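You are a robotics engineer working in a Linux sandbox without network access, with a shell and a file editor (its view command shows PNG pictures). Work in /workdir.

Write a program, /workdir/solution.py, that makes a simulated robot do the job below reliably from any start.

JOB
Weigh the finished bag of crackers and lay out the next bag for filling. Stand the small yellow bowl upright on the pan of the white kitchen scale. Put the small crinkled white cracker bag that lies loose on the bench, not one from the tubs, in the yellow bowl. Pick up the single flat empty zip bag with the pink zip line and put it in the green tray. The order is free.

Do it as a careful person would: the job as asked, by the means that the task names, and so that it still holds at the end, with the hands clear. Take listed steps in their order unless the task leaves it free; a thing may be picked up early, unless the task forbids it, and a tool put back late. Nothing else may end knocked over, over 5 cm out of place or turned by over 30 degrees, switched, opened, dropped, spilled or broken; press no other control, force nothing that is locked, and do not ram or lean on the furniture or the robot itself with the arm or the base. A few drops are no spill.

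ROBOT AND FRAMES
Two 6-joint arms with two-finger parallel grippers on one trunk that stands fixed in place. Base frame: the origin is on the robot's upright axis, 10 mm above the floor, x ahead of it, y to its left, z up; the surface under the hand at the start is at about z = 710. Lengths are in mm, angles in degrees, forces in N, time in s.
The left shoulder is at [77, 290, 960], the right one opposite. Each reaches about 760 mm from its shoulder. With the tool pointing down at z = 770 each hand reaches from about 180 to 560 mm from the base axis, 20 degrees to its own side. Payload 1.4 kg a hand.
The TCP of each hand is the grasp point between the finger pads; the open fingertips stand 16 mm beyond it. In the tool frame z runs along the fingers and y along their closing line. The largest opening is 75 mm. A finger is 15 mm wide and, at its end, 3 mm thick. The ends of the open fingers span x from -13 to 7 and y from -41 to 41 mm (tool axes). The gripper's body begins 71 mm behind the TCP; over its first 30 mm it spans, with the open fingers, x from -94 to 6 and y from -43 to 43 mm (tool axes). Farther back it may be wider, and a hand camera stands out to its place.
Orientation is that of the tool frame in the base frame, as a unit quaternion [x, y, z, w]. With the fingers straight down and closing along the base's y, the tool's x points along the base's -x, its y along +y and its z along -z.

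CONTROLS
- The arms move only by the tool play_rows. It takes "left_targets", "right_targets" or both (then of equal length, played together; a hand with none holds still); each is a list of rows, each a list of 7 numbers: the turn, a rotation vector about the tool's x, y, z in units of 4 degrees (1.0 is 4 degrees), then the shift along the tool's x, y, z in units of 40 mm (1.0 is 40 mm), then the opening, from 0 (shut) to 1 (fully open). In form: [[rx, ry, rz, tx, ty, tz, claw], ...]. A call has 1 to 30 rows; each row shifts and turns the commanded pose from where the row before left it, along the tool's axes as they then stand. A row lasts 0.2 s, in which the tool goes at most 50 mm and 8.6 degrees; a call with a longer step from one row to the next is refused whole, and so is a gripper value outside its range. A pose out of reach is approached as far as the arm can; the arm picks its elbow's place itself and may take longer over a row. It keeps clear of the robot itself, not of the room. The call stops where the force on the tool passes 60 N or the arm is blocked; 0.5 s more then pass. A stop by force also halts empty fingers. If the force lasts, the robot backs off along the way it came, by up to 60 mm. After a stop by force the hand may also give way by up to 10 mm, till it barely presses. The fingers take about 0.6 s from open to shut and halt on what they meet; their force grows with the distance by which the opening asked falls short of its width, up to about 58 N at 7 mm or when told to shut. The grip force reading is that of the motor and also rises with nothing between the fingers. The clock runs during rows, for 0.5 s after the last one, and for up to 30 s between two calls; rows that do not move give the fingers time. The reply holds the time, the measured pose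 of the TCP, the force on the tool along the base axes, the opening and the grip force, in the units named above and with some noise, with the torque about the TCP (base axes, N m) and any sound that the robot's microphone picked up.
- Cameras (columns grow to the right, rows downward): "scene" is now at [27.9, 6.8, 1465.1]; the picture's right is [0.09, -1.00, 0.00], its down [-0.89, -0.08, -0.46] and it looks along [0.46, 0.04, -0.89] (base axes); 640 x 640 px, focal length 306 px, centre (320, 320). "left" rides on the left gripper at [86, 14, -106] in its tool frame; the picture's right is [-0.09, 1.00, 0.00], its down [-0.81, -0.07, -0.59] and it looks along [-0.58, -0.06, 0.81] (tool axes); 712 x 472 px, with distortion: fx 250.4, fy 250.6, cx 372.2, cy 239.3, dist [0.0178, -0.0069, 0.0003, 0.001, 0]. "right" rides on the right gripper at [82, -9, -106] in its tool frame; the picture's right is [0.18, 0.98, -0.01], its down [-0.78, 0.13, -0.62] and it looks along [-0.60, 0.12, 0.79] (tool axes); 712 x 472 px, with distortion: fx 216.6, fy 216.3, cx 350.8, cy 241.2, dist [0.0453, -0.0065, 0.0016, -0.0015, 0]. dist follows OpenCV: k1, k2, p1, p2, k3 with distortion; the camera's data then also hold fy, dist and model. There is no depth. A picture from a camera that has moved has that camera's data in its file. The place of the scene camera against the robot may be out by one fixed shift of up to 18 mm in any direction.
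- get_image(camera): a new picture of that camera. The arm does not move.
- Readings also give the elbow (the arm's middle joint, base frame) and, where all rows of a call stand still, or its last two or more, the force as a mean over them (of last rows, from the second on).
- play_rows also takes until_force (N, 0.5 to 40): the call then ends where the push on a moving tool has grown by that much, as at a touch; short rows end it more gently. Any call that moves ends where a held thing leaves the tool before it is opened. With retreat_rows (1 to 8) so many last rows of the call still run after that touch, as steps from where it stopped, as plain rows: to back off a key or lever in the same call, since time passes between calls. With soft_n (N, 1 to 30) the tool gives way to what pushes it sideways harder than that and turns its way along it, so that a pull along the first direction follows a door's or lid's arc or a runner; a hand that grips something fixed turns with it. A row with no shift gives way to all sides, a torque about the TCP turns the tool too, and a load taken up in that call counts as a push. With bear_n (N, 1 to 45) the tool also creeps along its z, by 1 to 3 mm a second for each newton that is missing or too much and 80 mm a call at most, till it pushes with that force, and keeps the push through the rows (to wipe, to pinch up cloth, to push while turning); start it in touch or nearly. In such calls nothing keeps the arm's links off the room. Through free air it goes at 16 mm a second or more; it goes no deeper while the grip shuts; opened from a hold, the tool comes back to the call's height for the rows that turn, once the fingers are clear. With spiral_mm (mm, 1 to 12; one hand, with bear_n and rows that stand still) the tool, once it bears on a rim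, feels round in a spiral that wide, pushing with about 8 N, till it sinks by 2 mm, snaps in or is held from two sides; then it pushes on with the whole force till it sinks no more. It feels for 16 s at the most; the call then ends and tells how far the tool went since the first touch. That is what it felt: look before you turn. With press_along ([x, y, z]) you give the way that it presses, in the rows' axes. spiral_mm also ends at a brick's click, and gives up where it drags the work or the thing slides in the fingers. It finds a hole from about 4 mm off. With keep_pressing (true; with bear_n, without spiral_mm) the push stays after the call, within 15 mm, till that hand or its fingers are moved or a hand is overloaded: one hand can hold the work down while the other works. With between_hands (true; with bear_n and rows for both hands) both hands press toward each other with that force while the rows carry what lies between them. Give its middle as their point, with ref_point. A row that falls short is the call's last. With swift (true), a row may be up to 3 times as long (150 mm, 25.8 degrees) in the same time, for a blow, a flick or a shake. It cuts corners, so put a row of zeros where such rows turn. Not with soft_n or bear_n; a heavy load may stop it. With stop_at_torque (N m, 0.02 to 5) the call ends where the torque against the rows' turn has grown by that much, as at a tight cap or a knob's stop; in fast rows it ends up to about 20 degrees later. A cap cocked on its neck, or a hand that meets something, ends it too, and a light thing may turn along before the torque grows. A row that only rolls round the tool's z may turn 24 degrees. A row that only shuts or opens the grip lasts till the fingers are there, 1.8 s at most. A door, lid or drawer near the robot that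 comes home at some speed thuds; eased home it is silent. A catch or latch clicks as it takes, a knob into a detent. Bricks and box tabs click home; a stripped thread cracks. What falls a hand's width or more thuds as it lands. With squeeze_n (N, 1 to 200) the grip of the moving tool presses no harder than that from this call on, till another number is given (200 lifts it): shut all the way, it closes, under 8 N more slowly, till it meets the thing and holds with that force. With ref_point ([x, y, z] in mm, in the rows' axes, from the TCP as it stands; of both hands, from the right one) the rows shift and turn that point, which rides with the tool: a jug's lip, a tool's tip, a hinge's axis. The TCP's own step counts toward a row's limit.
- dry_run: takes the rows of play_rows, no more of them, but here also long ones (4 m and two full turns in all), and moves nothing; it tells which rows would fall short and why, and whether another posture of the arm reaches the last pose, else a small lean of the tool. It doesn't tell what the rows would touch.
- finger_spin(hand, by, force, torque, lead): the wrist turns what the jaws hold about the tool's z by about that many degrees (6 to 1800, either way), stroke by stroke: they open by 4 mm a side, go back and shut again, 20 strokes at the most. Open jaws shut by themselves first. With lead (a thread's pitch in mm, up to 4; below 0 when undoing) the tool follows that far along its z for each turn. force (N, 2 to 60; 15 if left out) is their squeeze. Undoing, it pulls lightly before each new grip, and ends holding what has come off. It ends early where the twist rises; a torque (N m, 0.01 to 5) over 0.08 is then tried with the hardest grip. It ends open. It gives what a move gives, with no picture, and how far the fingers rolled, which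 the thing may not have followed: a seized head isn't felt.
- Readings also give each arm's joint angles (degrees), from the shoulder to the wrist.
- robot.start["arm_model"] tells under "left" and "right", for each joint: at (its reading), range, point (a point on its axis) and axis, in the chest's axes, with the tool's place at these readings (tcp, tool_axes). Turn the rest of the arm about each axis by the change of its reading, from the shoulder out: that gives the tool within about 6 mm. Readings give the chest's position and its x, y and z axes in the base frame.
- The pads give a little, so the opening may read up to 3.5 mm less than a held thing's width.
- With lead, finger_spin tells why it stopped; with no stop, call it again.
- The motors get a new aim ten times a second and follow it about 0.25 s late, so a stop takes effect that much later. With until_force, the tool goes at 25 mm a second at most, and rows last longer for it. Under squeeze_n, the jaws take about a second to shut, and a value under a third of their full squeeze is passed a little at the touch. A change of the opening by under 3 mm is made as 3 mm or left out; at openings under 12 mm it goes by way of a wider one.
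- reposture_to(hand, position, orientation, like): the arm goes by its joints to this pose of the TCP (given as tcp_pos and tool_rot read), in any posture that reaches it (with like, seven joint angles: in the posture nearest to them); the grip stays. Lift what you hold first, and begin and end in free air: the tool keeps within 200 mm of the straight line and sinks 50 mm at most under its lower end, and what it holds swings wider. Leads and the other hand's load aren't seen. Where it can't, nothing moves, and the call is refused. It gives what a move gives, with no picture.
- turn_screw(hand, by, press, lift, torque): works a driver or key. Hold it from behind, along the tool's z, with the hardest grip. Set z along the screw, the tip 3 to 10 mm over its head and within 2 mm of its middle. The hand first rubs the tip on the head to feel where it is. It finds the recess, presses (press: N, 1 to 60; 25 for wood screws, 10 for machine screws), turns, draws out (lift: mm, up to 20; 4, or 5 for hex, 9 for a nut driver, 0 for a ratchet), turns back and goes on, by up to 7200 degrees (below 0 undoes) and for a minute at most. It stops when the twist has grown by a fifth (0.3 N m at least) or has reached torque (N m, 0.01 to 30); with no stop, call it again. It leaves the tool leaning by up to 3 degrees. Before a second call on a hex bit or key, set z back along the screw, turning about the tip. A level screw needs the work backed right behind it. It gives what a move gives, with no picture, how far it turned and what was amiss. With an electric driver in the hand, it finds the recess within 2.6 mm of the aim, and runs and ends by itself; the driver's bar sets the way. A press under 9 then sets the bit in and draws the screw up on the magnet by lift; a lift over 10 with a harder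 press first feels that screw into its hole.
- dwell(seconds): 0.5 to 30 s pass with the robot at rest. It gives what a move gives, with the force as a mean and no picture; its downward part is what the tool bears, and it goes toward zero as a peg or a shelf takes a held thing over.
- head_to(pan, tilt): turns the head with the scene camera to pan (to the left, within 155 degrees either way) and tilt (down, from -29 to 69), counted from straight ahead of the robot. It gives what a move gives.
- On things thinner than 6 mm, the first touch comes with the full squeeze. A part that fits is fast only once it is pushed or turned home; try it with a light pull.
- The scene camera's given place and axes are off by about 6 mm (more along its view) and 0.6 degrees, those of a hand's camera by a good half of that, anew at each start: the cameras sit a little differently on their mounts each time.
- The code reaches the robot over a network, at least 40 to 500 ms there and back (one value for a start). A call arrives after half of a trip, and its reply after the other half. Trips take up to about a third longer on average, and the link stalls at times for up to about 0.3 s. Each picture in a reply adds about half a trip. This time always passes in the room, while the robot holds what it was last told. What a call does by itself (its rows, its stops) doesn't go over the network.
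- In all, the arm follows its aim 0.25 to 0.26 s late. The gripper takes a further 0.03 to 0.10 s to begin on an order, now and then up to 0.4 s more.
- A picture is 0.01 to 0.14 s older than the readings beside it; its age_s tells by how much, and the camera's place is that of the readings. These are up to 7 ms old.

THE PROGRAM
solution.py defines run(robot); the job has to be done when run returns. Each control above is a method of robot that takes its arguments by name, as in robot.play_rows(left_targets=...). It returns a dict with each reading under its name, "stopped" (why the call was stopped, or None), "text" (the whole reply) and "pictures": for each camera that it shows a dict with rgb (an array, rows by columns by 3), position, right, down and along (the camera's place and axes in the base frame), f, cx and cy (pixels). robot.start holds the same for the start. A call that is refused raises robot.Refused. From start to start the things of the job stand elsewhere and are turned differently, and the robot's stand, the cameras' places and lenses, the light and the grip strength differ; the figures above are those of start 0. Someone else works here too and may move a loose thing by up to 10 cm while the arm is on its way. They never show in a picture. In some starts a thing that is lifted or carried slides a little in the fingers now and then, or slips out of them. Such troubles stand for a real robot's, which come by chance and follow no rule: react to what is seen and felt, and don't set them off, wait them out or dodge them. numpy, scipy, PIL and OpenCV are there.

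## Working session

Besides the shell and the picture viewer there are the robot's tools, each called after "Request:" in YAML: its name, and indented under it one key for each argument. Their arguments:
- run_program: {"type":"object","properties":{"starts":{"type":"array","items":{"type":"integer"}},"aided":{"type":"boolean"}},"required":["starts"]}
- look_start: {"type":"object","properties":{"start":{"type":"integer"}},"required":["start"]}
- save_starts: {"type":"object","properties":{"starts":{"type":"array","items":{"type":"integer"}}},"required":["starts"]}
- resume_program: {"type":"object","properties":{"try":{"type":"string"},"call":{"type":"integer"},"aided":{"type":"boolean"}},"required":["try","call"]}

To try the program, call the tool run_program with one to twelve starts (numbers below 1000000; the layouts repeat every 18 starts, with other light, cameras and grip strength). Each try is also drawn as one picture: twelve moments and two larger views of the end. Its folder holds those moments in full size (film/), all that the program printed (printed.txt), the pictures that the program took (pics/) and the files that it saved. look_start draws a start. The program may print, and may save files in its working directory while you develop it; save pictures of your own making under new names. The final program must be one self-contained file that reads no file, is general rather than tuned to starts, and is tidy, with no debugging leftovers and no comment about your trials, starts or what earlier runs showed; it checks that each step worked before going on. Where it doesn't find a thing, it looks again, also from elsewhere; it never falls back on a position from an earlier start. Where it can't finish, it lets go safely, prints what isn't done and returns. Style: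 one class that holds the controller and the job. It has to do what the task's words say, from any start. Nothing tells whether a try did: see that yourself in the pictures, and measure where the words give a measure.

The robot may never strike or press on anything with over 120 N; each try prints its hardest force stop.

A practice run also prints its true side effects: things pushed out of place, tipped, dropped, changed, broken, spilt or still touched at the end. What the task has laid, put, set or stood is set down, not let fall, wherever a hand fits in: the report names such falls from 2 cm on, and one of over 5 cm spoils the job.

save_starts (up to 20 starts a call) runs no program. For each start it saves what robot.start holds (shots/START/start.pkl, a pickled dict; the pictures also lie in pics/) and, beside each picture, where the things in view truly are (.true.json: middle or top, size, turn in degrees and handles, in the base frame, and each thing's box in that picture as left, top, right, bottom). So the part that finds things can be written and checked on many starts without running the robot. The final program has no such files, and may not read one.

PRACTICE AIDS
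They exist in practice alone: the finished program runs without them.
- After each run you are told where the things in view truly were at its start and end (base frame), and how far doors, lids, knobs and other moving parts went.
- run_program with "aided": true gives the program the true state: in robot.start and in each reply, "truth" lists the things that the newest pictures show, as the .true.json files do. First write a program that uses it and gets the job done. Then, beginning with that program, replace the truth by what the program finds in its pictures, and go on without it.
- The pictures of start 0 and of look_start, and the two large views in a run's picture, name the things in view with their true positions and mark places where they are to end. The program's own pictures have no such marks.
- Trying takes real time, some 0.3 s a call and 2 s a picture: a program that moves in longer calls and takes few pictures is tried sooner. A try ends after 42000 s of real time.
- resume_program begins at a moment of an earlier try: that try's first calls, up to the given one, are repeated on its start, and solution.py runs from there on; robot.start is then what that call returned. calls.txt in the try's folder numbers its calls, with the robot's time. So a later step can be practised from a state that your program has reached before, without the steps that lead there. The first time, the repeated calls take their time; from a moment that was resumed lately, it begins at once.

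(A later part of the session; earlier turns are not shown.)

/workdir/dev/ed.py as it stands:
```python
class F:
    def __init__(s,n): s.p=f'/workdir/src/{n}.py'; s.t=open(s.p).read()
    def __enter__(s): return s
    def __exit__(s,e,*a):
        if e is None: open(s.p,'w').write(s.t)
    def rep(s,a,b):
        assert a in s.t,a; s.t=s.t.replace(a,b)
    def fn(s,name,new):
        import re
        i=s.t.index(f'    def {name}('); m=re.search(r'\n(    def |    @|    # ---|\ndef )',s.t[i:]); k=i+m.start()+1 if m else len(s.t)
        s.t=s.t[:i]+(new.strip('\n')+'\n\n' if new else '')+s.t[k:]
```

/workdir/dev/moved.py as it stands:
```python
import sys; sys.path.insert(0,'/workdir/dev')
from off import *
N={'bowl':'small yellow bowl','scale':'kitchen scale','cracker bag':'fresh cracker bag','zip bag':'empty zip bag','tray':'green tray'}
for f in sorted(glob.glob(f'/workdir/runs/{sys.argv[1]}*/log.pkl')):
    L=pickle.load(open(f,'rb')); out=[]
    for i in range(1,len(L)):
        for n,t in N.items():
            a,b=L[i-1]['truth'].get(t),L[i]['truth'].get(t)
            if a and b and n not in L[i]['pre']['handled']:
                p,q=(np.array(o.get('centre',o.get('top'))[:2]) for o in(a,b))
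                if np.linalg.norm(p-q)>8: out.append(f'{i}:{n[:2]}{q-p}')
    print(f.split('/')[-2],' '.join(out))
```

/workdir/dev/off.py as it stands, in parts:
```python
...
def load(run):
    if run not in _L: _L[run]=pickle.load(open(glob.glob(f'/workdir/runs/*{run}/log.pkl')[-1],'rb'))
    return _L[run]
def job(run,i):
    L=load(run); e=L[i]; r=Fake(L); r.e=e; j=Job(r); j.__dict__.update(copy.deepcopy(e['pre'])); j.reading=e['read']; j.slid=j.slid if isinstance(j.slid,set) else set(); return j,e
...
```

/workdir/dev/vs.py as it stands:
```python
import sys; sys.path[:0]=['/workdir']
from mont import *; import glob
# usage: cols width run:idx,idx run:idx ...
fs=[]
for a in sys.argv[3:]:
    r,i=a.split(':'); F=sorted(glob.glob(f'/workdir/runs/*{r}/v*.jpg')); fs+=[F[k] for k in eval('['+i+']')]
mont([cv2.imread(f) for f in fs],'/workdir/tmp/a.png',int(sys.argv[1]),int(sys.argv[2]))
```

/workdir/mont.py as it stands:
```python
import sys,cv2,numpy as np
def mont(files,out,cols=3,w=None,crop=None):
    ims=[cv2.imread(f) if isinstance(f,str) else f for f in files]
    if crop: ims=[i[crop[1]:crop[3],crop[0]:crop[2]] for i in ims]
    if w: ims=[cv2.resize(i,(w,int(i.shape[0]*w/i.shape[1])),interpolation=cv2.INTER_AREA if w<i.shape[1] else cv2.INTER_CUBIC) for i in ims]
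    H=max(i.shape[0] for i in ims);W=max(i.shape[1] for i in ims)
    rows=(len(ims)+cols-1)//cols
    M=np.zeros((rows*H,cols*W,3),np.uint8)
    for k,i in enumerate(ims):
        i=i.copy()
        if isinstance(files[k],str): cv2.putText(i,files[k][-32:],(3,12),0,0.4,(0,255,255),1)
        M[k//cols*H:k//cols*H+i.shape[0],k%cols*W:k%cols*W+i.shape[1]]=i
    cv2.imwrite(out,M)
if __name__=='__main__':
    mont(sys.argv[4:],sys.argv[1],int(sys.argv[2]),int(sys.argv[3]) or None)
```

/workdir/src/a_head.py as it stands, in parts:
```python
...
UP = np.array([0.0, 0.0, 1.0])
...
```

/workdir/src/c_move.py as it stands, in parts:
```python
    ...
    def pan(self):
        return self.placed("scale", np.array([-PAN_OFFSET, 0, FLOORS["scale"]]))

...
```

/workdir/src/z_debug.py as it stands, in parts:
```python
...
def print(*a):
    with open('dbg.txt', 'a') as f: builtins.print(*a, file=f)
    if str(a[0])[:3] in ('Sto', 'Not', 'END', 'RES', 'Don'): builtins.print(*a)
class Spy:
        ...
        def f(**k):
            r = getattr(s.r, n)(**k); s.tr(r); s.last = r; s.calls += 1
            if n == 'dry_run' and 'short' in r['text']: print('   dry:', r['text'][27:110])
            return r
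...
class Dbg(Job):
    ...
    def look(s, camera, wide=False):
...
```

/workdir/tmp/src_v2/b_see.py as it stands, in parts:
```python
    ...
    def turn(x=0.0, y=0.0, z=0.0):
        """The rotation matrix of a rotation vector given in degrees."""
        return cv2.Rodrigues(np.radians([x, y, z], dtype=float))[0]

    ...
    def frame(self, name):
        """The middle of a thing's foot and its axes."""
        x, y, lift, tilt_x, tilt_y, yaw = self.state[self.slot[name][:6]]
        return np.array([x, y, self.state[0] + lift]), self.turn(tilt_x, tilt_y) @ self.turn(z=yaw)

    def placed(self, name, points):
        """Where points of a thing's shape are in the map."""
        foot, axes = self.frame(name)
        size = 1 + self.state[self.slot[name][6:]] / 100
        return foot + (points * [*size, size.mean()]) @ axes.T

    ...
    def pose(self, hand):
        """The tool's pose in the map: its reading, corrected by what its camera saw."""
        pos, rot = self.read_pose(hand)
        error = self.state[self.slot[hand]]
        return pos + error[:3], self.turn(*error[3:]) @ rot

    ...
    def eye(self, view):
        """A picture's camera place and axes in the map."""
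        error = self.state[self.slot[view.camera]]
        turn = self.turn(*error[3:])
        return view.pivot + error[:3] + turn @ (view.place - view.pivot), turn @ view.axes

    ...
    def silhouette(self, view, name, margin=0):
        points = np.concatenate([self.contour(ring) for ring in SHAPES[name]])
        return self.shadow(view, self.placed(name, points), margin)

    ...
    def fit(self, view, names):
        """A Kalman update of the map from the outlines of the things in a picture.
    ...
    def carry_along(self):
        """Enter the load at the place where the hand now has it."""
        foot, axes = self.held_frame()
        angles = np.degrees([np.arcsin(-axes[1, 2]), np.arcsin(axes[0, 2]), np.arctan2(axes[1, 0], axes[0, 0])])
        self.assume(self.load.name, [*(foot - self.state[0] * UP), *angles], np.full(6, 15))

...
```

Request:
run_program:
  starts: [36,37,40,41,42,44,45,46,47,56,57,66]
  aided: true

```text
start 36: the program ran to its end; ended at 217 s after 125 calls; force stops 0; side effects: none; picture: runs/026_start36/film.png
truly, at the start (base frame, mm): small yellow bowl middle [313.0, 155.0, 734.0], turned 42.0 degrees; kitchen scale pan top [439.0, 282.0, 728.0], turned 49.0 degrees; fresh cracker bag middle [383.0, -12.0, 720.0], turned -104.0 degrees; weighing bowl top [313.0, 155.0, 714.0], turned 42.0 degrees; empty zip bag middle [473.0, -99.0, 711.0], its own corners [[437.0, -142.0, 711.0], [499.0, -149.0, 711.0], [509.0, -58.0, 711.0], [448.0, -51.0, 711.0]], 100% lying open; green tray top [599.0, -285.0, 714.0], turned 136.0 degrees; mixed cracker bag middle [560.0, 160.0, 876.0], turned -121.0 degrees; kitchen scale middle [452.0, 270.0, 719.0], turned 49.0 degrees; mixed cracker bag middle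 [550.0, 84.0, 863.0], turned -85.0 degrees; mixed cracker bag middle [559.0, 142.0, 811.0], turned -128.0 degrees; mixed cracker bag middle [585.0, 101.0, 908.0], turned 110.0 degrees; mixed cracker bag middle [606.0, 125.0, 898.0], turned -135.0 degrees; mixed cracker bag middle [606.0, 166.0, 850.0], turned -123.0 degrees; mixed cracker bag middle [620.0, 195.0, 899.0], turned -154.0 degrees; mixed cracker bag middle [610.0, 195.0, 841.0], turned -167.0 degrees; mixed cracker bag middle [557.0, 71.0, 813.0], turned -68.0 degrees
truly, at the end (base frame, mm): small yellow bowl middle [439.0, 282.0, 752.0], turned 74.0 degrees; kitchen scale pan top [439.0, 282.0, 728.0], turned 49.0 degrees; fresh cracker bag middle [437.0, 282.0, 745.0]; weighing bowl top [439.0, 282.0, 732.0], turned 74.0 degrees; empty zip bag middle [588.0, -282.0, 716.0], its own corners [[564.0, -327.0, 714.0], [626.0, -318.0, 715.0], [609.0, -239.0, 715.0], [550.0, -255.0, 716.0]], 91% lying open; green tray top [599.0, -285.0, 714.0], turned 136.0 degrees; kitchen scale middle [452.0, 270.0, 719.0], turned 49.0 degrees; mixed cracker bag middle [560.0, 160.0, 876.0], turned -121.0 degrees; mixed cracker bag middle [620.0, 195.0, 899.0], turned -154.0 degrees
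truly, parts that move: kitchen scale tare button slides from 0 (shut) to 2 (open) mm: -0 at the start, -0 to -0 on the way, -0 at the end
END time 216.3 calls 125

start 37: the program ran to its end; ended at 247 s after 140 calls; force stops 0; side effects: none; picture: runs/026_start37/film.png
truly, at the start (base frame, mm): small yellow bowl middle [333.0, 134.0, 745.0], turned -81.0 degrees; kitchen scale pan top [484.0, 245.0, 739.0], turned 38.0 degrees; fresh cracker bag middle [426.0, -34.0, 731.0], turned 12.0 degrees; weighing bowl top [333.0, 134.0, 725.0], turned -81.0 degrees; empty zip bag middle [471.0, -140.0, 722.0], its own corners [[431.0, -180.0, 722.0], [491.0, -193.0, 722.0], [510.0, -103.0, 722.0], [450.0, -90.0, 722.0]], 100% lying open; green tray top [583.0, -327.0, 725.0], turned -48.0 degrees; mixed cracker bag middle [576.0, 110.0, 887.0], turned -125.0 degrees; mixed cracker bag middle [561.0, 35.0, 874.0], turned -89.0 degrees; mixed cracker bag middle [574.0, 93.0, 822.0], turned -132.0 degrees; mixed cracker bag middle [597.0, 50.0, 919.0], turned 106.0 degrees; kitchen scale middle [495.0, 231.0, 730.0], turned 38.0 degrees; mixed cracker bag middle [620.0, 72.0, 910.0], turned -139.0 degrees; mixed cracker bag middle [568.0, 22.0, 824.0], turned -72.0 degrees; mixed cracker bag middle [595.0, -21.0, 902.0], turned 12.0 degrees; mixed cracker bag middle [622.0, 113.0, 861.0], turned -127.0 degrees; mixed cracker bag middle [628.0, 142.0, 853.0], turned -171.0 degrees
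truly, at the end (base frame, mm): small yellow bowl middle [486.0, 244.0, 763.0], turned -35.0 degrees; kitchen scale pan top [484.0, 245.0, 739.0], turned 38.0 degrees; fresh cracker bag middle [485.0, 243.0, 757.0]; weighing bowl top [486.0, 244.0, 743.0], turned -35.0 degrees; empty zip bag middle [571.0, -352.0, 728.0], its own corners [[526.0, -377.0, 731.0], [581.0, -402.0, 736.0], [616.0, -329.0, 726.0], [560.0, -302.0, 727.0]], 95% lying open; green tray top [580.0, -327.0, 725.0], turned -48.0 degrees; kitchen scale middle [495.0, 231.0, 730.0], turned 38.0 degrees; hanging edge of the table cloth middle [435.0, -287.0, 664.0], its own corners [[289.0, -125.0, 502.0], [588.0, -462.0, 676.0], [589.0, -462.0, 702.0], [280.0, -113.0, 702.0]], 37% lying open; green tray middle [580.0, -327.0, 744.0], turned -48.0 degrees
truly, parts that move: kitchen scale tare button slides from 0 (shut) to 2 (open) mm: -0 at the start, -0 to -0 on the way, -0 at the end
END time 246.7 calls 140

start 40: the program ran to its end; ended at 306 s after 152 calls; force stops 0; side effects: none; picture: runs/026_start40/film.png
truly, at the start (base frame, mm): small yellow bowl middle [320.0, 150.0, 751.0], turned 133.0 degrees; kitchen scale pan top [542.0, 313.0, 745.0], turned 33.0 degrees; fresh cracker bag middle [439.0, 14.0, 737.0], turned -25.0 degrees; weighing bowl top [320.0, 150.0, 731.0], turned 133.0 degrees; empty zip bag middle [560.0, -63.0, 728.0], its own corners [[527.0, -109.0, 728.0], [588.0, -112.0, 727.0], [593.0, -20.0, 727.0], [531.0, -17.0, 727.0]], 100% lying open; mixed cracker bag middle [623.0, 124.0, 880.0], turned -80.0 degrees; mixed cracker bag middle [628.0, 200.0, 892.0], turned -117.0 degrees; mixed cracker bag middle [628.0, 183.0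, 828.0], turned -124.0 degrees; mixed cracker bag middle [657.0, 144.0, 925.0], turned 114.0 degrees; mixed cracker bag middle [665.0, 74.0, 907.0], turned 20.0 degrees; kitchen scale middle [552.0, 298.0, 736.0], turned 33.0 degrees; mixed cracker bag middle [677.0, 169.0, 915.0], turned -131.0 degrees; mixed cracker bag middle [673.0, 209.0, 867.0], turned -119.0 degrees; mixed cracker bag middle [639.0, 143.0, 761.0], turned 20.0 degrees; mixed cracker bag middle [676.0, 56.0, 867.0], turned 158.0 degrees; hanging edge of the table cloth middle [544.0, -213.0, 669.0], its own corners [[376.0, -73.0, 507.0], [721.0, -365.0, 681.0], [721.0, -364.0, 707.0], [366.0, -62.0, 707.0]], 37% lying open
truly, at the end (base frame, mm): small yellow bowl middle [541.0, 323.0, 769.0], turned 66.0 degrees; kitchen scale pan top [542.0, 313.0, 745.0], turned 33.0 degrees; fresh cracker bag middle [542.0, 324.0, 761.0]; weighing bowl top [541.0, 323.0, 749.0], turned 66.0 degrees; empty zip bag middle [610.0, -186.0, 734.0], its own corners [[568.0, -208.0, 731.0], [621.0, -229.0, 736.0], [654.0, -171.0, 731.0], [602.0, -138.0, 732.0]], 82% lying open; green tray top [700.0, -220.0, 731.0], turned 146.0 degrees; kitchen scale middle [552.0, 298.0, 736.0], turned 33.0 degrees
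truly, parts that move: kitchen scale tare button slides from 0 (shut) to 2 (open) mm: -0 at the start, -0 to -0 on the way, -0 at the end
END time 304.4 calls 152

start 41: the program ran to its end; ended at 239 s after 148 calls; force stops 0; side effects: none; picture: runs/026_start41/film.png
truly, at the start (base frame, mm): small yellow bowl middle [348.0, 199.0, 751.0], turned -146.0 degrees; kitchen scale pan top [537.0, 271.0, 745.0], turned 45.0 degrees; fresh cracker bag middle [406.0, -12.0, 737.0], turned -91.0 degrees; weighing bowl top [348.0, 199.0, 731.0], turned -146.0 degrees; empty zip bag middle [509.0, -96.0, 728.0], its own corners [[468.0, -135.0, 728.0], [528.0, -149.0, 728.0], [548.0, -59.0, 728.0], [488.0, -46.0, 728.0]], 100% lying open; green tray top [619.0, -284.0, 731.0], turned -49.0 degrees; hanging edge of the table cloth middle [471.0, -243.0, 670.0], its own corners [[326.0, -78.0, 508.0], [622.0, -419.0, 682.0], [623.0, -419.0, 708.0], [318.0, -66.0, 708.0]], 37% lying open; mixed cracker bag middle [634.0, 22.0, 908.0], turned 11.0 degrees; mixed cracker bag middle [600.0, 79.0, 880.0], turned -89.0 degrees; mixed cracker bag middle [642.0, 3.0, 868.0], turned 149.0 degrees; mixed cracker bag middle [617.0, 153.0, 893.0], turned -125.0 degrees; mixed cracker bag middle [637.0, 93.0, 925.0], turned 105.0 degrees; mixed cracker bag middle [614.0, 136.0, 828.0], turned -132.0 degrees; mixed cracker bag middle [660.0, 115.0, 916.0], turned -139.0 degrees; mixed cracker bag middle [623.0, 33.0, 776.0], turned -52.0 degrees; kitchen scale middle [550.0, 258.0, 736.0], turned 45.0 degrees
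truly, at the end (base frame, mm): small yellow bowl middle [540.0, 276.0, 769.0], turned -116.0 degrees; kitchen scale pan top [537.0, 271.0, 745.0], turned 45.0 degrees; fresh cracker bag middle [538.0, 275.0, 763.0]; weighing bowl top [540.0, 276.0, 749.0], turned -116.0 degrees; empty zip bag middle [574.0, -265.0, 735.0], its own corners [[538.0, -299.0, 732.0], [599.0, -308.0, 734.0], [609.0, -234.0, 732.0], [551.0, -226.0, 746.0]], 86% lying open; green tray top [619.0, -284.0, 731.0], turned -49.0 degrees; kitchen scale middle [550.0, 258.0, 736.0], turned 45.0 degrees
truly, parts that move: kitchen scale tare button slides from 0 (shut) to 2 (open) mm: -0 at the start, -0 to -0 on the way, -0 at the end
END time 238.4 calls 148

start 42: the program ran to its end; ended at 207 s after 133 calls; force stops 0; side effects: none; picture: runs/026_start42/film.png
truly, at the start (base frame, mm): small yellow bowl middle [278.0, 51.0, 737.0], turned -119.0 degrees; kitchen scale pan top [460.0, 280.0, 731.0], turned 38.0 degrees; fresh cracker bag middle [375.0, -69.0, 723.0], turned 18.0 degrees; weighing bowl top [278.0, 51.0, 717.0], turned -119.0 degrees; empty zip bag middle [497.0, -134.0, 713.0], its own corners [[462.0, -179.0, 714.0], [524.0, -184.0, 714.0], [531.0, -92.0, 713.0], [469.0, -88.0, 713.0]], 100% lying open; green tray top [679.0, -330.0, 717.0], turned 148.0 degrees; mixed cracker bag middle [574.0, 127.0, 878.0], turned -119.0 degrees; mixed cracker bag middle [566.0, 51.0, 866.0], turned -82.0 degrees; mixed cracker bag middle [601.0, 70.0, 910.0], turned 112.0 degrees; mixed cracker bag middle [573.0, 110.0, 813.0], turned -126.0 degrees; mixed cracker bag middle [622.0, 95.0, 901.0], turned -133.0 degrees; mixed cracker bag middle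 [607.0, -1.0, 893.0], turned 18.0 degrees; mixed cracker bag middle [617.0, -19.0, 853.0], turned 156.0 degrees; mixed cracker bag middle [575.0, 38.0, 815.0], turned -66.0 degrees; hanging edge of the table cloth middle [475.0, -283.0, 655.0], its own corners [[313.0, -137.0, 493.0], [647.0, -441.0, 667.0], [648.0, -440.0, 693.0], [303.0, -126.0, 693.0]], 37% lying open; mixed cracker bag middle [619.0, 135.0, 853.0], turned -121.0 degrees
truly, at the end (base frame, mm): small yellow bowl middle [463.0, 278.0, 755.0], turned -74.0 degrees; kitchen scale pan top [460.0, 280.0, 731.0], turned 38.0 degrees; fresh cracker bag middle [459.0, 279.0, 750.0]; weighing bowl top [463.0, 278.0, 735.0], turned -74.0 degrees; empty zip bag middle [583.0, -290.0, 720.0], its own corners [[553.0, -325.0, 726.0], [612.0, -328.0, 720.0], [613.0, -256.0, 717.0], [555.0, -255.0, 727.0]], 79% lying open; green tray top [679.0, -330.0, 717.0], turned 148.0 degrees; kitchen scale middle [471.0, 265.0, 722.0], turned 38.0 degrees; hanging edge of the table cloth middle [475.0, -283.0, 655.0], its own corners [[313.0, -137.0, 493.0], [647.0, -441.0, 667.0], [648.0, -440.0, 693.0], [303.0, -126.0, 693.0]], 37% lying open
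truly, parts that move: kitchen scale tare button slides from 0 (shut) to 2 (open) mm: -0 at the start, -0 to -0 on the way, -0 at the end
END time 206.6 calls 133

start 44: the program ran to its end; ended at 215 s after 134 calls; force stops 0; side effects: none; picture: runs/026_start44/film.png
truly, at the start (base frame, mm): small yellow bowl middle [308.0, 131.0, 743.0], turned 148.0 degrees; kitchen scale pan top [549.0, 262.0, 737.0], turned 48.0 degrees; fresh cracker bag middle [388.0, -46.0, 729.0], turned 118.0 degrees; weighing bowl top [308.0, 131.0, 723.0], turned 148.0 degrees; empty zip bag middle [528.0, -129.0, 720.0], its own corners [[487.0, -168.0, 720.0], [547.0, -182.0, 720.0], [568.0, -93.0, 719.0], [508.0, -79.0, 719.0]], 100% lying open; green tray top [635.0, -319.0, 723.0], turned -50.0 degrees; hanging edge of the table cloth middle [487.0, -275.0, 661.0], its own corners [[346.0, -108.0, 500.0], [636.0, -455.0, 673.0], [636.0, -454.0, 699.0], [338.0, -96.0, 699.0]], 37% lying open; mixed cracker bag middle [641.0, 118.0, 885.0], turned -127.0 degrees; mixed cracker bag middle [623.0, 44.0, 872.0], turned -90.0 degrees; mixed cracker bag middle [656.0, -13.0, 899.0], turned 10.0 degrees; mixed cracker bag middle [664.0, -33.0, 859.0], turned 148.0 degrees; kitchen scale middle [562.0, 250.0, 728.0], turned 48.0 degrees; mixed cracker bag middle [660.0, 57.0, 917.0], turned 104.0 degrees; mixed cracker bag middle [638.0, 101.0, 820.0], turned -133.0 degrees; mixed cracker bag middle [684.0, 79.0, 907.0], turned -141.0 degrees; mixed cracker bag middle [645.0, -2.0, 768.0], turned -53.0 degrees
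truly, at the end (base frame, mm): small yellow bowl middle [547.0, 269.0, 761.0], turned -173.0 degrees; kitchen scale pan top [549.0, 262.0, 737.0], turned 48.0 degrees; fresh cracker bag middle [549.0, 267.0, 755.0]; weighing bowl top [547.0, 269.0, 741.0], turned -173.0 degrees; empty zip bag middle [590.0, -295.0, 727.0], its own corners [[554.0, -328.0, 723.0], [614.0, -338.0, 725.0], [622.0, -260.0, 725.0], [564.0, -257.0, 737.0]], 85% lying open; green tray top [635.0, -319.0, 723.0], turned -50.0 degrees
truly, parts that move: kitchen scale tare button slides from 0 (shut) to 2 (open) mm: -0 at the start, -0 to -0 on the way, -0 at the end
END time 214.3 calls 134

start 45: the program ran to its end; ended at 204 s after 123 calls; force stops 0; side effects: none; picture: runs/026_start45/film.png
truly, at the start (base frame, mm): small yellow bowl middle [311.0, 49.0, 741.0], turned 39.0 degrees; kitchen scale pan top [541.0, 233.0, 735.0], turned 34.0 degrees; fresh cracker bag middle [414.0, -70.0, 727.0], turned 169.0 degrees; weighing bowl top [311.0, 49.0, 721.0], turned 39.0 degrees; empty zip bag middle [522.0, -141.0, 718.0], its own corners [[482.0, -182.0, 718.0], [543.0, -194.0, 718.0], [561.0, -103.0, 718.0], [500.0, -91.0, 718.0]], 100% lying open; green tray top [661.0, -330.0, 721.0], turned -36.0 degrees; mixed cracker bag middle [628.0, 110.0, 883.0], turned -125.0 degrees; mixed cracker bag middle [612.0, 35.0, 870.0], turned -89.0 degrees; kitchen scale middle [551.0, 219.0, 726.0], turned 34.0 degrees; mixed cracker bag middle [626.0, 93.0, 818.0], turned -132.0 degrees; mixed cracker bag middle [648.0, 50.0, 915.0], turned 105.0 degrees; mixed cracker bag middle [646.0, -21.0, 897.0], turned 12.0 degrees; mixed cracker bag middle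 [672.0, 72.0, 905.0], turned -139.0 degrees; mixed cracker bag middle [654.0, -40.0, 858.0], turned 149.0 degrees; hanging edge of the table cloth middle [483.0, -286.0, 660.0], its own corners [[338.0, -123.0, 498.0], [636.0, -462.0, 672.0], [636.0, -462.0, 697.0], [330.0, -110.0, 697.0]], 37% lying open; mixed cracker bag middle [691.0, 140.0, 906.0], turned -159.0 degrees
truly, at the end (base frame, mm): small yellow bowl middle [541.0, 236.0, 759.0], turned 73.0 degrees; kitchen scale pan top [541.0, 233.0, 735.0], turned 34.0 degrees; fresh cracker bag middle [542.0, 233.0, 754.0]; weighing bowl top [541.0, 236.0, 739.0], turned 73.0 degrees; empty zip bag middle [661.0, -317.0, 726.0], its own corners [[633.0, -357.0, 725.0], [693.0, -355.0, 722.0], [691.0, -283.0, 729.0], [632.0, -281.0, 727.0]], 82% lying open; green tray top [661.0, -330.0, 721.0], turned -36.0 degrees; hanging edge of the table cloth middle [483.0, -286.0, 660.0], its own corners [[338.0, -123.0, 498.0], [636.0, -462.0, 672.0], [636.0, -462.0, 697.0], [330.0, -110.0, 697.0]], 37% lying open
truly, parts that move: kitchen scale tare button slides from 0 (shut) to 2 (open) mm: -0 at the start, -0 to -0 on the way, -0 at the end
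END time 204.2 calls 123

start 46: the program ran to its end; ended at 227 s after 120 calls; force stops 0; side effects: none; picture: runs/026_start46/film.png
truly, at the start (base frame, mm): small yellow bowl middle [295.0, 88.0, 747.0], turned -117.0 degrees; kitchen scale pan top [491.0, 217.0, 741.0], turned 28.0 degrees; fresh cracker bag middle [356.0, -87.0, 733.0], turned 53.0 degrees; weighing bowl top [295.0, 88.0, 727.0], turned -117.0 degrees; empty zip bag middle [475.0, -150.0, 723.0], its own corners [[436.0, -191.0, 724.0], [497.0, -203.0, 724.0], [514.0, -112.0, 723.0], [453.0, -101.0, 723.0]], 100% lying open; green tray top [620.0, -367.0, 727.0], turned 142.0 degrees; mixed cracker bag middle [564.0, 27.0, 876.0], turned -88.0 degrees; mixed cracker bag middle [598.0, -29.0, 903.0], turned 12.0 degrees; mixed cracker bag middle [607.0, -48.0, 863.0], turned 150.0 degrees; mixed cracker bag middle [600.0, 42.0, 920.0], turned 106.0 degrees; mixed cracker bag middle [576.0, 84.0, 823.0], turned -131.0 degrees; kitchen scale middle [499.0, 201.0, 732.0], turned 28.0 degrees; mixed cracker bag middle [641.0, 12.0, 909.0], turned -45.0 degrees; mixed cracker bag middle [582.0, 43.0, 757.0], turned 12.0 degrees; hanging edge of the table cloth middle [438.0, -296.0, 665.0], its own corners [[292.0, -134.0, 503.0], [593.0, -471.0, 677.0], [593.0, -470.0, 703.0], [283.0, -122.0, 703.0]], 37% lying open; mixed cracker bag middle [587.0, -18.0, 771.0], turned -51.0 degrees
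truly, at the end (base frame, mm): small yellow bowl middle [494.0, 218.0, 765.0], turned -76.0 degrees; kitchen scale pan top [491.0, 217.0, 741.0], turned 28.0 degrees; fresh cracker bag middle [491.0, 219.0, 759.0]; weighing bowl top [494.0, 218.0, 745.0], turned -76.0 degrees; empty zip bag middle [569.0, -350.0, 729.0], its own corners [[539.0, -389.0, 732.0], [599.0, -391.0, 734.0], [597.0, -310.0, 727.0], [536.0, -314.0, 732.0]], 91% lying open; green tray top [620.0, -367.0, 727.0], turned 142.0 degrees; hanging edge of the table cloth middle [438.0, -296.0, 665.0], its own corners [[292.0, -134.0, 503.0], [593.0, -471.0, 677.0], [593.0, -470.0, 703.0], [283.0, -122.0, 703.0]], 37% lying open; kitchen scale middle [499.0, 201.0, 732.0], turned 28.0 degrees; green tray middle [620.0, -367.0, 745.0], turned 142.0 degrees
truly, parts that move: kitchen scale tare button slides from 0 (shut) to 2 (open) mm: -0 at the start, -0 to -0 on the way, -0 at the end
END time 225.7 calls 120

start 47: the program ran to its end; ended at 226 s after 134 calls; force stops 0; side effects: none; picture: runs/026_start47/film.png
truly, at the start (base frame, mm): small yellow bowl middle [313.0, 162.0, 742.0], turned 155.0 degrees; kitchen scale pan top [472.0, 290.0, 737.0], turned 56.0 degrees; fresh cracker bag middle [432.0, -1.0, 728.0], turned 55.0 degrees; weighing bowl top [313.0, 162.0, 723.0], turned 155.0 degrees; empty zip bag middle [521.0, -95.0, 719.0], its own corners [[486.0, -140.0, 719.0], [548.0, -145.0, 719.0], [556.0, -54.0, 719.0], [494.0, -49.0, 719.0]], 100% lying open; green tray top [655.0, -267.0, 723.0], turned -42.0 degrees; mixed cracker bag middle [595.0, 166.0, 884.0], turned -118.0 degrees; mixed cracker bag middle [589.0, 90.0, 871.0],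 turned -82.0 degrees; kitchen scale middle [487.0, 280.0, 728.0], turned 56.0 degrees; mixed cracker bag middle [623.0, 109.0, 916.0], turned 113.0 degrees; mixed cracker bag middle [595.0, 148.0, 819.0], turned -125.0 degrees; hanging edge of the table cloth middle [503.0, -246.0, 661.0], its own corners [[338.0, -103.0, 499.0], [677.0, -401.0, 673.0], [677.0, -401.0, 699.0], [328.0, -92.0, 699.0]], 37% lying open; mixed cracker bag middle [630.0, 38.0, 899.0], turned 19.0 degrees; mixed cracker bag middle [643.0, 134.0, 907.0], turned -132.0 degrees; mixed cracker bag middle [597.0, 77.0, 821.0], turned -65.0 degrees; mixed cracker bag middle [641.0, 20.0, 859.0], turned 156.0 degrees
truly, at the end (base frame, mm): small yellow bowl middle [457.0, 296.0, 760.0], turned 175.0 degrees; kitchen scale pan top [472.0, 290.0, 737.0], turned 56.0 degrees; fresh cracker bag middle [451.0, 282.0, 759.0]; weighing bowl top [457.0, 296.0, 741.0], turned 175.0 degrees; empty zip bag middle [644.0, -287.0, 725.0], its own corners [[607.0, -319.0, 725.0], [664.0, -335.0, 723.0], [673.0, -246.0, 723.0], [613.0, -257.0, 728.0]], 91% lying open; green tray top [655.0, -267.0, 723.0], turned -42.0 degrees; kitchen scale middle [487.0, 280.0, 728.0], turned 56.0 degrees; kitchen scale tare button middle [589.0, 278.0, 738.0], slid to -0.0 (shut 0.0, open 2.0)
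truly, parts that move: kitchen scale tare button slides from 0 (shut) to 2 (open) mm: -0 at the start, -0 to -0 on the way, -0 at the end
END time 225.9 calls 134

start 56: the program ran to its end; ended at 242 s after 136 calls; force stops 0; side effects: none; picture: runs/026_start56/film.png
truly, at the start (base frame, mm): small yellow bowl middle [310.0, 29.0, 744.0], turned 163.0 degrees; kitchen scale pan top [525.0, 189.0, 738.0], turned 38.0 degrees; fresh cracker bag middle [472.0, -84.0, 730.0], turned -138.0 degrees; weighing bowl top [310.0, 29.0, 724.0], turned 163.0 degrees; empty zip bag middle [506.0, -187.0, 720.0], its own corners [[466.0, -228.0, 721.0], [527.0, -239.0, 720.0], [544.0, -149.0, 720.0], [484.0, -137.0, 720.0]], 100% lying open; green tray top [621.0, -372.0, 724.0], turned -48.0 degrees; mixed cracker bag middle [607.0, 65.0, 885.0], turned -124.0 degrees; mixed cracker bag middle [593.0, -10.0, 873.0], turned -88.0 degrees; hanging edge of the table cloth middle [472.0, -335.0, 662.0], its own corners [[323.0, -175.0, 500.0], [628.0, -507.0, 674.0], [629.0, -507.0, 700.0], [315.0, -163.0, 700.0]], 37% lying open; mixed cracker bag middle [605.0, 47.0, 820.0], turned -131.0 degrees; mixed cracker bag middle [629.0, 5.0, 917.0], turned 107.0 degrees; kitchen scale middle [536.0, 175.0, 729.0], turned 38.0 degrees; mixed cracker bag middle [652.0, 28.0, 908.0], turned -138.0 degrees; mixed cracker bag middle [628.0, -65.0, 900.0], turned 13.0 degrees; mixed cracker bag middle [637.0, -84.0, 860.0], turned 150.0 degrees; mixed cracker bag middle [653.0, 68.0, 860.0], turned -126.0 degrees
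truly, at the end (base frame, mm): small yellow bowl middle [527.0, 194.0, 762.0], turned -157.0 degrees; kitchen scale pan top [525.0, 189.0, 738.0], turned 38.0 degrees; fresh cracker bag middle [525.0, 191.0, 755.0]; weighing bowl top [527.0, 194.0, 742.0], turned -157.0 degrees; empty zip bag middle [572.0, -350.0, 726.0], its own corners [[535.0, -383.0, 724.0], [591.0, -396.0, 725.0], [611.0, -318.0, 724.0], [551.0, -304.0, 727.0]], 93% lying open; green tray top [621.0, -372.0, 724.0], turned -48.0 degrees; hanging edge of the table cloth middle [472.0, -335.0, 662.0], its own corners [[323.0, -175.0, 500.0], [628.0, -507.0, 674.0], [629.0, -507.0, 700.0], [315.0, -163.0, 700.0]], 37% lying open
truly, parts that move: kitchen scale tare button slides from 0 (shut) to 2 (open) mm: -0 at the start, -0 to -0 on the way, -0 at the end
END time 241.7 calls 136

start 57: the program ran to its end; ended at 283 s after 149 calls; force stops 0; side effects: none; picture: runs/026_start57/film.png
truly, at the start (base frame, mm): small yellow bowl middle [220.0, 85.0, 752.0], turned -30.0 degrees; kitchen scale pan top [496.0, 254.0, 746.0], turned 47.0 degrees; fresh cracker bag middle [424.0, -23.0, 738.0], turned 15.0 degrees; weighing bowl top [220.0, 85.0, 732.0], turned -30.0 degrees; empty zip bag middle [488.0, -121.0, 729.0], its own corners [[451.0, -164.0, 729.0], [512.0, -172.0, 728.0], [525.0, -81.0, 729.0], [464.0, -73.0, 729.0]], 100% lying open; green tray top [609.0, -290.0, 732.0], turned 130.0 degrees; mixed cracker bag middle [579.0, 136.0, 894.0], turned -122.0 degrees; mixed cracker bag middle [567.0, 60.0, 881.0], turned -85.0 degrees; mixed cracker bag middle [577.0, 118.0, 829.0], turned -129.0 degrees; mixed cracker bag middle [603.0,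 77.0, 926.0], turned 109.0 degrees; mixed cracker bag middle [575.0, 47.0, 831.0], turned -69.0 degrees; mixed cracker bag middle [625.0, 101.0, 916.0], turned -136.0 degrees; kitchen scale middle [510.0, 241.0, 737.0], turned 47.0 degrees; mixed cracker bag middle [605.0, 6.0, 908.0], turned 15.0 degrees; mixed cracker bag middle [640.0, 169.0, 917.0], turned -155.0 degrees; mixed cracker bag middle [629.0, 170.0, 859.0], turned -168.0 degrees
truly, at the end (base frame, mm): small yellow bowl middle [500.0, 255.0, 770.0], turned 31.0 degrees; kitchen scale pan top [496.0, 254.0, 746.0], turned 47.0 degrees; fresh cracker bag middle [498.0, 257.0, 765.0]; weighing bowl top [500.0, 255.0, 750.0], turned 31.0 degrees; empty zip bag middle [569.0, -269.0, 734.0], its own corners [[539.0, -310.0, 737.0], [599.0, -309.0, 741.0], [599.0, -230.0, 732.0], [537.0, -232.0, 737.0]], 92% lying open; green tray top [609.0, -290.0, 732.0], turned 130.0 degrees; kitchen scale middle [510.0, 241.0, 737.0], turned 47.0 degrees; hanging edge of the table cloth middle [459.0, -269.0, 671.0], its own corners [[304.0, -115.0, 509.0], [622.0, -435.0, 683.0], [623.0, -435.0, 708.0], [296.0, -103.0, 708.0]], 37% lying open
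truly, parts that move: kitchen scale tare button slides from 0 (shut) to 2 (open) mm: -0 at the start, -0 to -0 on the way, -0 at the end
END time 282.4 calls 149

start 66: the program ran to its end; ended at 207 s after 138 calls; force stops 0; side effects: none; picture: runs/026_start66/film.png
truly, at the start (base frame, mm): small yellow bowl middle [314.0, 118.0, 749.0], turned 149.0 degrees; kitchen scale pan top [450.0, 267.0, 743.0], turned 58.0 degrees; fresh cracker bag middle [380.0, -84.0, 735.0], turned -77.0 degrees; weighing bowl top [314.0, 118.0, 729.0], turned 149.0 degrees; empty zip bag middle [491.0, -121.0, 725.0], its own corners [[456.0, -166.0, 725.0], [517.0, -172.0, 725.0], [526.0, -80.0, 725.0], [464.0, -74.0, 725.0]], 100% lying open; green tray top [599.0, -245.0, 729.0], turned 127.0 degrees; hanging edge of the table cloth middle [469.0, -270.0, 667.0], its own corners [[307.0, -123.0, 505.0], [639.0, -429.0, 679.0], [640.0, -429.0, 705.0], [298.0, -112.0, 705.0]], 37% lying open; mixed cracker bag middle [602.0, 11.0, 905.0], turned 18.0 degrees; mixed cracker bag middle [562.0, 63.0, 878.0], turned -83.0 degrees; mixed cracker bag middle [570.0, 139.0, 890.0], turned -119.0 degrees; mixed cracker bag middle [612.0, -7.0, 865.0], turned 155.0 degrees; mixed cracker bag middle [596.0, 82.0, 922.0], turned 112.0 degrees; mixed cracker bag middle [569.0, 122.0, 825.0], turned -126.0 degrees; mixed cracker bag middle [617.0, 106.0, 913.0], turned -133.0 degrees; kitchen scale middle [465.0, 258.0, 734.0], turned 58.0 degrees; mixed cracker bag middle [589.0, 21.0, 774.0], turned -45.0 degrees
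truly, at the end (base frame, mm): small yellow bowl middle [453.0, 264.0, 767.0], turned 158.0 degrees; kitchen scale pan top [450.0, 267.0, 743.0], turned 58.0 degrees; fresh cracker bag middle [449.0, 258.0, 761.0]; weighing bowl top [453.0, 264.0, 747.0], turned 158.0 degrees; empty zip bag middle [551.0, -225.0, 732.0], its own corners [[518.0, -258.0, 733.0], [578.0, -269.0, 734.0], [578.0, -186.0, 729.0], [521.0, -194.0, 738.0]], 85% lying open; green tray top [599.0, -244.0, 729.0], turned 127.0 degrees; kitchen scale middle [465.0, 258.0, 734.0], turned 58.0 degrees; kitchen scale tare button middle [567.0, 259.0, 744.0], slid to -0.0 (shut 0.0, open 2.0); hanging edge of the table cloth middle [469.0, -270.0, 667.0], its own corners [[307.0, -123.0, 505.0], [639.0, -429.0, 679.0], [640.0, -429.0, 705.0], [298.0, -112.0, 705.0]], 37% lying open
truly, parts that move: kitchen scale tare button slides from 0 (shut) to 2 (open) mm: -0 at the start, -0 to -0 on the way, -0 at the end
END time 207.0 calls 138
```

```bash
cd /workdir; python3 dev/moved.py 026 | tr '\n' ';'; echo; awk '/PLAN bowl/,/PLAN zip/' runs/026_start47/dbg.txt | sed -E 's/ (tu|tr|zi|cr)\([^)]*\)//g' | cut -c1-135; python3 - <<'E'
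import sys; sys.path.insert(0,'/workdir/dev')
from off import *
L=load('026_start47')
print([(i,*[int(x) for x in e['truth']['small yellow bowl']['centre']],*[int(x) for x in np.array(e['truth']['fresh cracker bag']['centre'])-e['truth']['small yellow bowl']['centre']]) for i,e in enumerate(L) if 9<i<24 and e['cam']=='scene'])
L=load('026_start37'); print([(i,*e['truth']['green tray'].get('top',e['truth']['green tray'].get('centre'))[:1]) for i,e in enumerate(L) if e['cam']=='scene'])
E
```

```text
026_start36 ;026_start37 23:zi[-22.  76.];026_start40 24:zi[-63.  30.];026_start41 25:zi[-58.  54.];026_start42 ;026_start44 23:zi[-60.  55.];026_start45 ;026_start46 ;026_start47 ;026_start56 23:zi[-41.  69.];026_start57 27:zi[-41.  61.];026_start66 6:bo[ 53. -19.] 23:zi[-36.  62.];
PLAN bowl left cost 2.0 off [-44.5  44.5  40. ] ypr [-37.   0.  30.] loc [45.  0. 30.] {'bo': -12, 'cr': 21, 'sc': 24} 2.9s
  mv l [373. 235. 114.] [-37.   0.  30.] x1 err [0.  3.9 2. ] [ 0.7 -0.1  0.1] F[-9. -0.  0.] g32.2
85 LOOK 11 left z721 e[ -0.3 -14.1   6.8   1.7   3.1   0.9] bo(310,154,-74) sc(486,268,-34)
  mv l [361. 247. 113.] [-29.   0.  30.] x1 err [ 0.6 -0.6 -5.7] [-0.   1.1 -0.8] F[ 8.  2. -2.] g32.2
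90 LOOK 12 left z721 e[ -0.2 -15.5   5.9   1.2   3.1   0.7] bo(310,154,-71) sc(486,268,-34)
  mv l [344. 223.  64.] [-26.   0.  30.] x4 err [ 0.7 -0.3  1.7] [ 0.1 -0.1  0.1] F[ 2. -0. -2.] g32.2
96 LOOK 13 left z721 e[  0.6 -12.7   8.2   2.2   2.9   0.6] bo(310,154,-71) sc(486,268,-34)
  mv l [337. 211.  39.] [-26.   0.  30.] x2 err [-1.1 -0.6  0.1] [-0. -0. -0.] F[-0. -1.  2.] g32.2
  fingers 0 8.5 30.8
  mv l [335. 208.  68.] [-25.   0.  31.] x2 err [1.2 0.1 0.4] [ 0.1 -0.1  0. ] F[ 1.  1. -3.] g8.5
106 LOOK 14 left z721 e[  0.6 -12.7   8.2   2.2   2.9   0.6] sc(486,268,-34)
  bowl [311.9 149.8  28.9  -0.3   2.4] off [-44.4  44.   40.8]
  mv l [336. 208.  79.] [-25.   0.  31.] x1 err [-1.2  0.6  0.6] [-0.1  0.3  0.1] F[-1. -0. -2.] g8.5
109 LOOK 15 scene z721 e[ 0.5 -0.8  2.7  0.2  0.6 -0.1] sc(486,269,-34)
109 LOOK 16 left z721 e[ -1.  -13.    7.5   1.9   3.2   1.1] sc(486,269,-34)
  bowl [309.8 150.5  38.8   0.2   2.6] off [-44.2  43.7  41.2]
  mv l [394. 274.  80.] [-7.  1. 31.] x2 err [ 0.3 -0.   1.3] [-0.2 -0.2  0.1] F[-4. -1.  1.] g7.9
117 LOOK 17 scene z721 e[ 0.6 -1.   2.6  0.2  0.6 -0.1] sc(486,269,-34)
117 LOOK 18 left z721 e[  0.  -14.8   5.9  -1.1   3.1   0.9] sc(486,269,-34)
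  bowl [391.6 207.4  42.   -3.3   1.1] off [-44.1  43.7  41.2]
  mv l [455. 339.  80.] [10.  3. 31.] x1 err [-0.  -0.5  0.9] [-0.2 -0.2 -0. ] F[ 4.  1. -1.] g7.9
126 LOOK 19 scene z721 e[ 0.6 -1.4  2.8  0.2  0.6 -0. ] sc(486,269,-34)
126 LOOK 20 left z721 e[  0.  -17.2   3.7  -1.8   3.    0.8] sc(486,269,-34)
  bowl [471.  275.5  38.4  -1.   -0.3] off [-44.1  43.7  41.2]
  mv l [454. 339.  70.] [10.  3. 31.] x1 err [-1.  -2.1  3.5] [-0.8  0.1  0.2] F[-4. -1.  2.] g7.9
  mv l [454. 339.  60.] [10.  3. 31.] x2 err [ 2.7 -1.9  3.2] [-1.1 -0.9  0.5] F[ 1. -0.  6.] g8.1
  fingers 32.0 31.9 0.0
  mv l [448. 366.  87.] [10.  3. 28.] x2 err [0.2 0.8 2.5] [ 0.4  0.  -0. ] F[ 3.  2. -2.] g31.9
  mv l [448. 367. 105.] [10.  3. 28.] x1 err [ 0.  -0.4 -0.6] [ 0.  -0.1  0. ] F[ 0. -0. -2.] g31.9
  mv l [270. 460. 279.] [-0.  0. -0.] x1 err [7.1 1.3 2.7] [ 0.3 -0.8  0.1] F[ 3.  1. -0.] g31.9
144 LOOK 21 scene z721 e[ 0.3 -1.1  2.9  0.2  0.6 -0. ] bo(454,285,-75 h18 t0,-0) sc(486,269,-34)
PLAN zip bag right cost 7.6 off [11.  14.1 17.5] ypr [-5. 28.  0.] loc [-90.  28.  -0.] {'be': 38, 'tr': 18} 6.7s
[(10, 313, 162, 742, -2, 3, -3), (15, 315, 162, 782, -3, 3, -4), (17, 393, 222, 773, -6, -15, -3), (19, 471, 289, 770, -2, -17, -4), (21, 457, 296, 760, -6, -14, -1)]
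[(0, 583.0), (4, 583.0), (6, 583.0), (8, 583.0), (10, 583.0), (14, 583.0), (16, 583.0), (18, 583.0), (20, 583.0), (23, 583.0), (27, 583.0), (29, 583.0), (31, 583.0), (33, 583.0), (35, 580.0)]
```

```bash
cd /workdir && python3 dev/vs.py 3 560 026_start47:16,18,20,17,19,21
```

```text
(no output)
```

View /workdir/tmp/a.png

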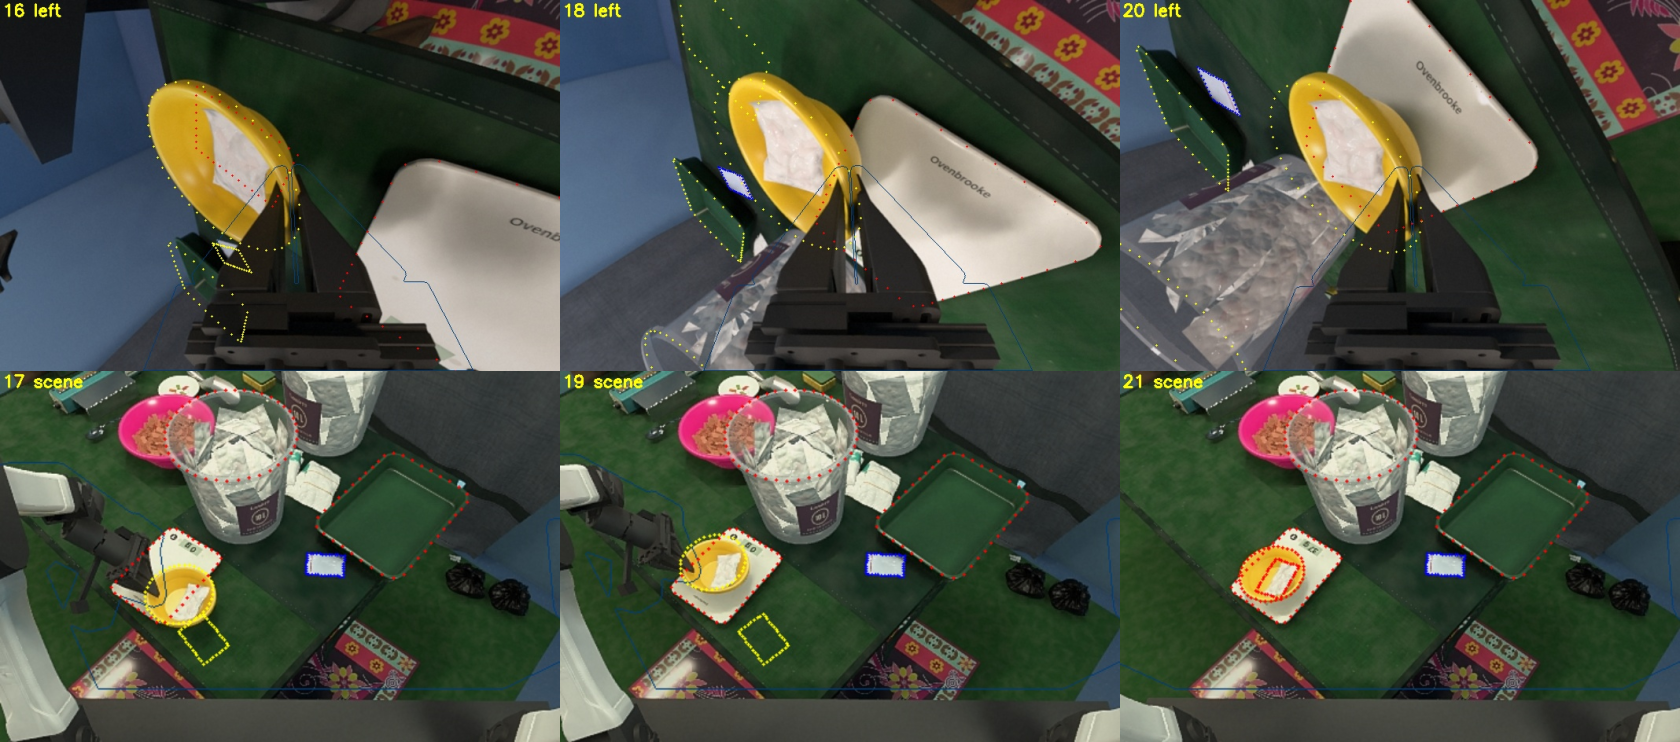

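```bash
cd /workdir && python3 - <<'E'
import sys; sys.path.insert(0,'dev')
from ed import F
with F('a_head') as f: f.rep('"bowl": 20.0, "zip bag": 60.0','"bowl": 24.0, "zip bag": 60.0')
with F('b_see') as f:
    f.fn('follow_bowl','''
    def follow_bowl(self, view):
        """Fit how the held bowl has swung about the fingers, with the rest of the map fixed."""
        grip, cov, index = self.load, self.cov, self.slot["bowl"][:6]
        pos, rot = self.pose(grip.hand)
        worth = np.where(view.hidden, 0, view.yellow - 0.4)

        def cover(axes):
            grip.axes = axes
            self.carry_along()
            return worth[self.silhouette(view, "bowl")].sum()

        grip.axes = max([grip.axes @ self.turn(x, y) for x, y in product(range(-30, 31, 5), repeat=2)], key=cover)
        self.carry_along()
        swing = 6 * np.c_[np.radians(np.cross(np.eye(3), self.frame("bowl")[0] - pos)), np.eye(3)]
        self.cov = 1e-4 * np.eye(len(cov))
        self.cov[np.ix_(index, index)] = swing.T @ swing + 4 * np.eye(6)
        view.before = self.state.copy()
        self.fit(view, ["bowl"])
        self.cov = cov
        foot, axes = self.frame("bowl")
        grip.offset, grip.axes = (pos - foot) @ axes, axes.T @ rot
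''')
E
cat > tmp/fb.py <<'E'
import sys; sys.path.insert(0,'/workdir/dev')
from off import *
for run in sys.argv[1:]:
    L=load(run); out=[]; g=None
    for i,e in enumerate(L):
        ld=e['pre']['load']
        if ld and ld.name=='bowl' and e['cam']!='scene':
            j,_=job(run,i)
            if g: j.load=g
            v=j.look(e['cam']); t=time.time(); j.follow_bowl(v); g=j.load
            d=j.placed('bowl',24*UP)-e['truth']['small yellow bowl']['centre']-(j.pan()-e['truth']['kitchen scale pan']['top'])
            out.append(f"{np.linalg.norm(j.state[j.slot['bowl'][3:5]]):.0f}d z{g.offset[2]:.0f} {d.round().astype(int).tolist()}".replace(', ',','))
    print(run[-2:],' | '.join(out),f'{time.time()-t:.1f}s')
E
python3 tmp/fb.py 026_start47 026_start40 026_start44 026_start66 026_start41 021_start35
```

```text
47 3d z41 [-2,0,0] | 3d z42 [-3,1,-1] | 5d z43 [-2,3,1] | 7d z43 [-2,3,0] 0.1s
40 2d z40 [-3,-8,0] | 2d z41 [-4,-7,0] | 3d z40 [2,-8,-2] | 1d z41 [-1,-10,-4] 0.1s
44 10d z42 [-2,2,-1] | 10d z42 [-2,2,-1] | 9d z43 [-1,4,-2] | 10d z44 [0,1,-2] 0.1s
66 0d z43 [-1,1,0] | 0d z44 [-2,2,0] | 1d z44 [-2,2,-1] | 1d z44 [-3,3,-1] 0.1s
41 9d z42 [-4,-2,-2] | 8d z43 [-3,-1,-2] | 9d z44 [-3,-2,-3] | 8d z44 [-2,0,-3] 0.1s
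35 8d z41 [-3,0,1] | 8d z42 [-2,0,1] | 5d z43 [-4,1,1] | 6d z43 [-1,1,-1] 0.1s
```

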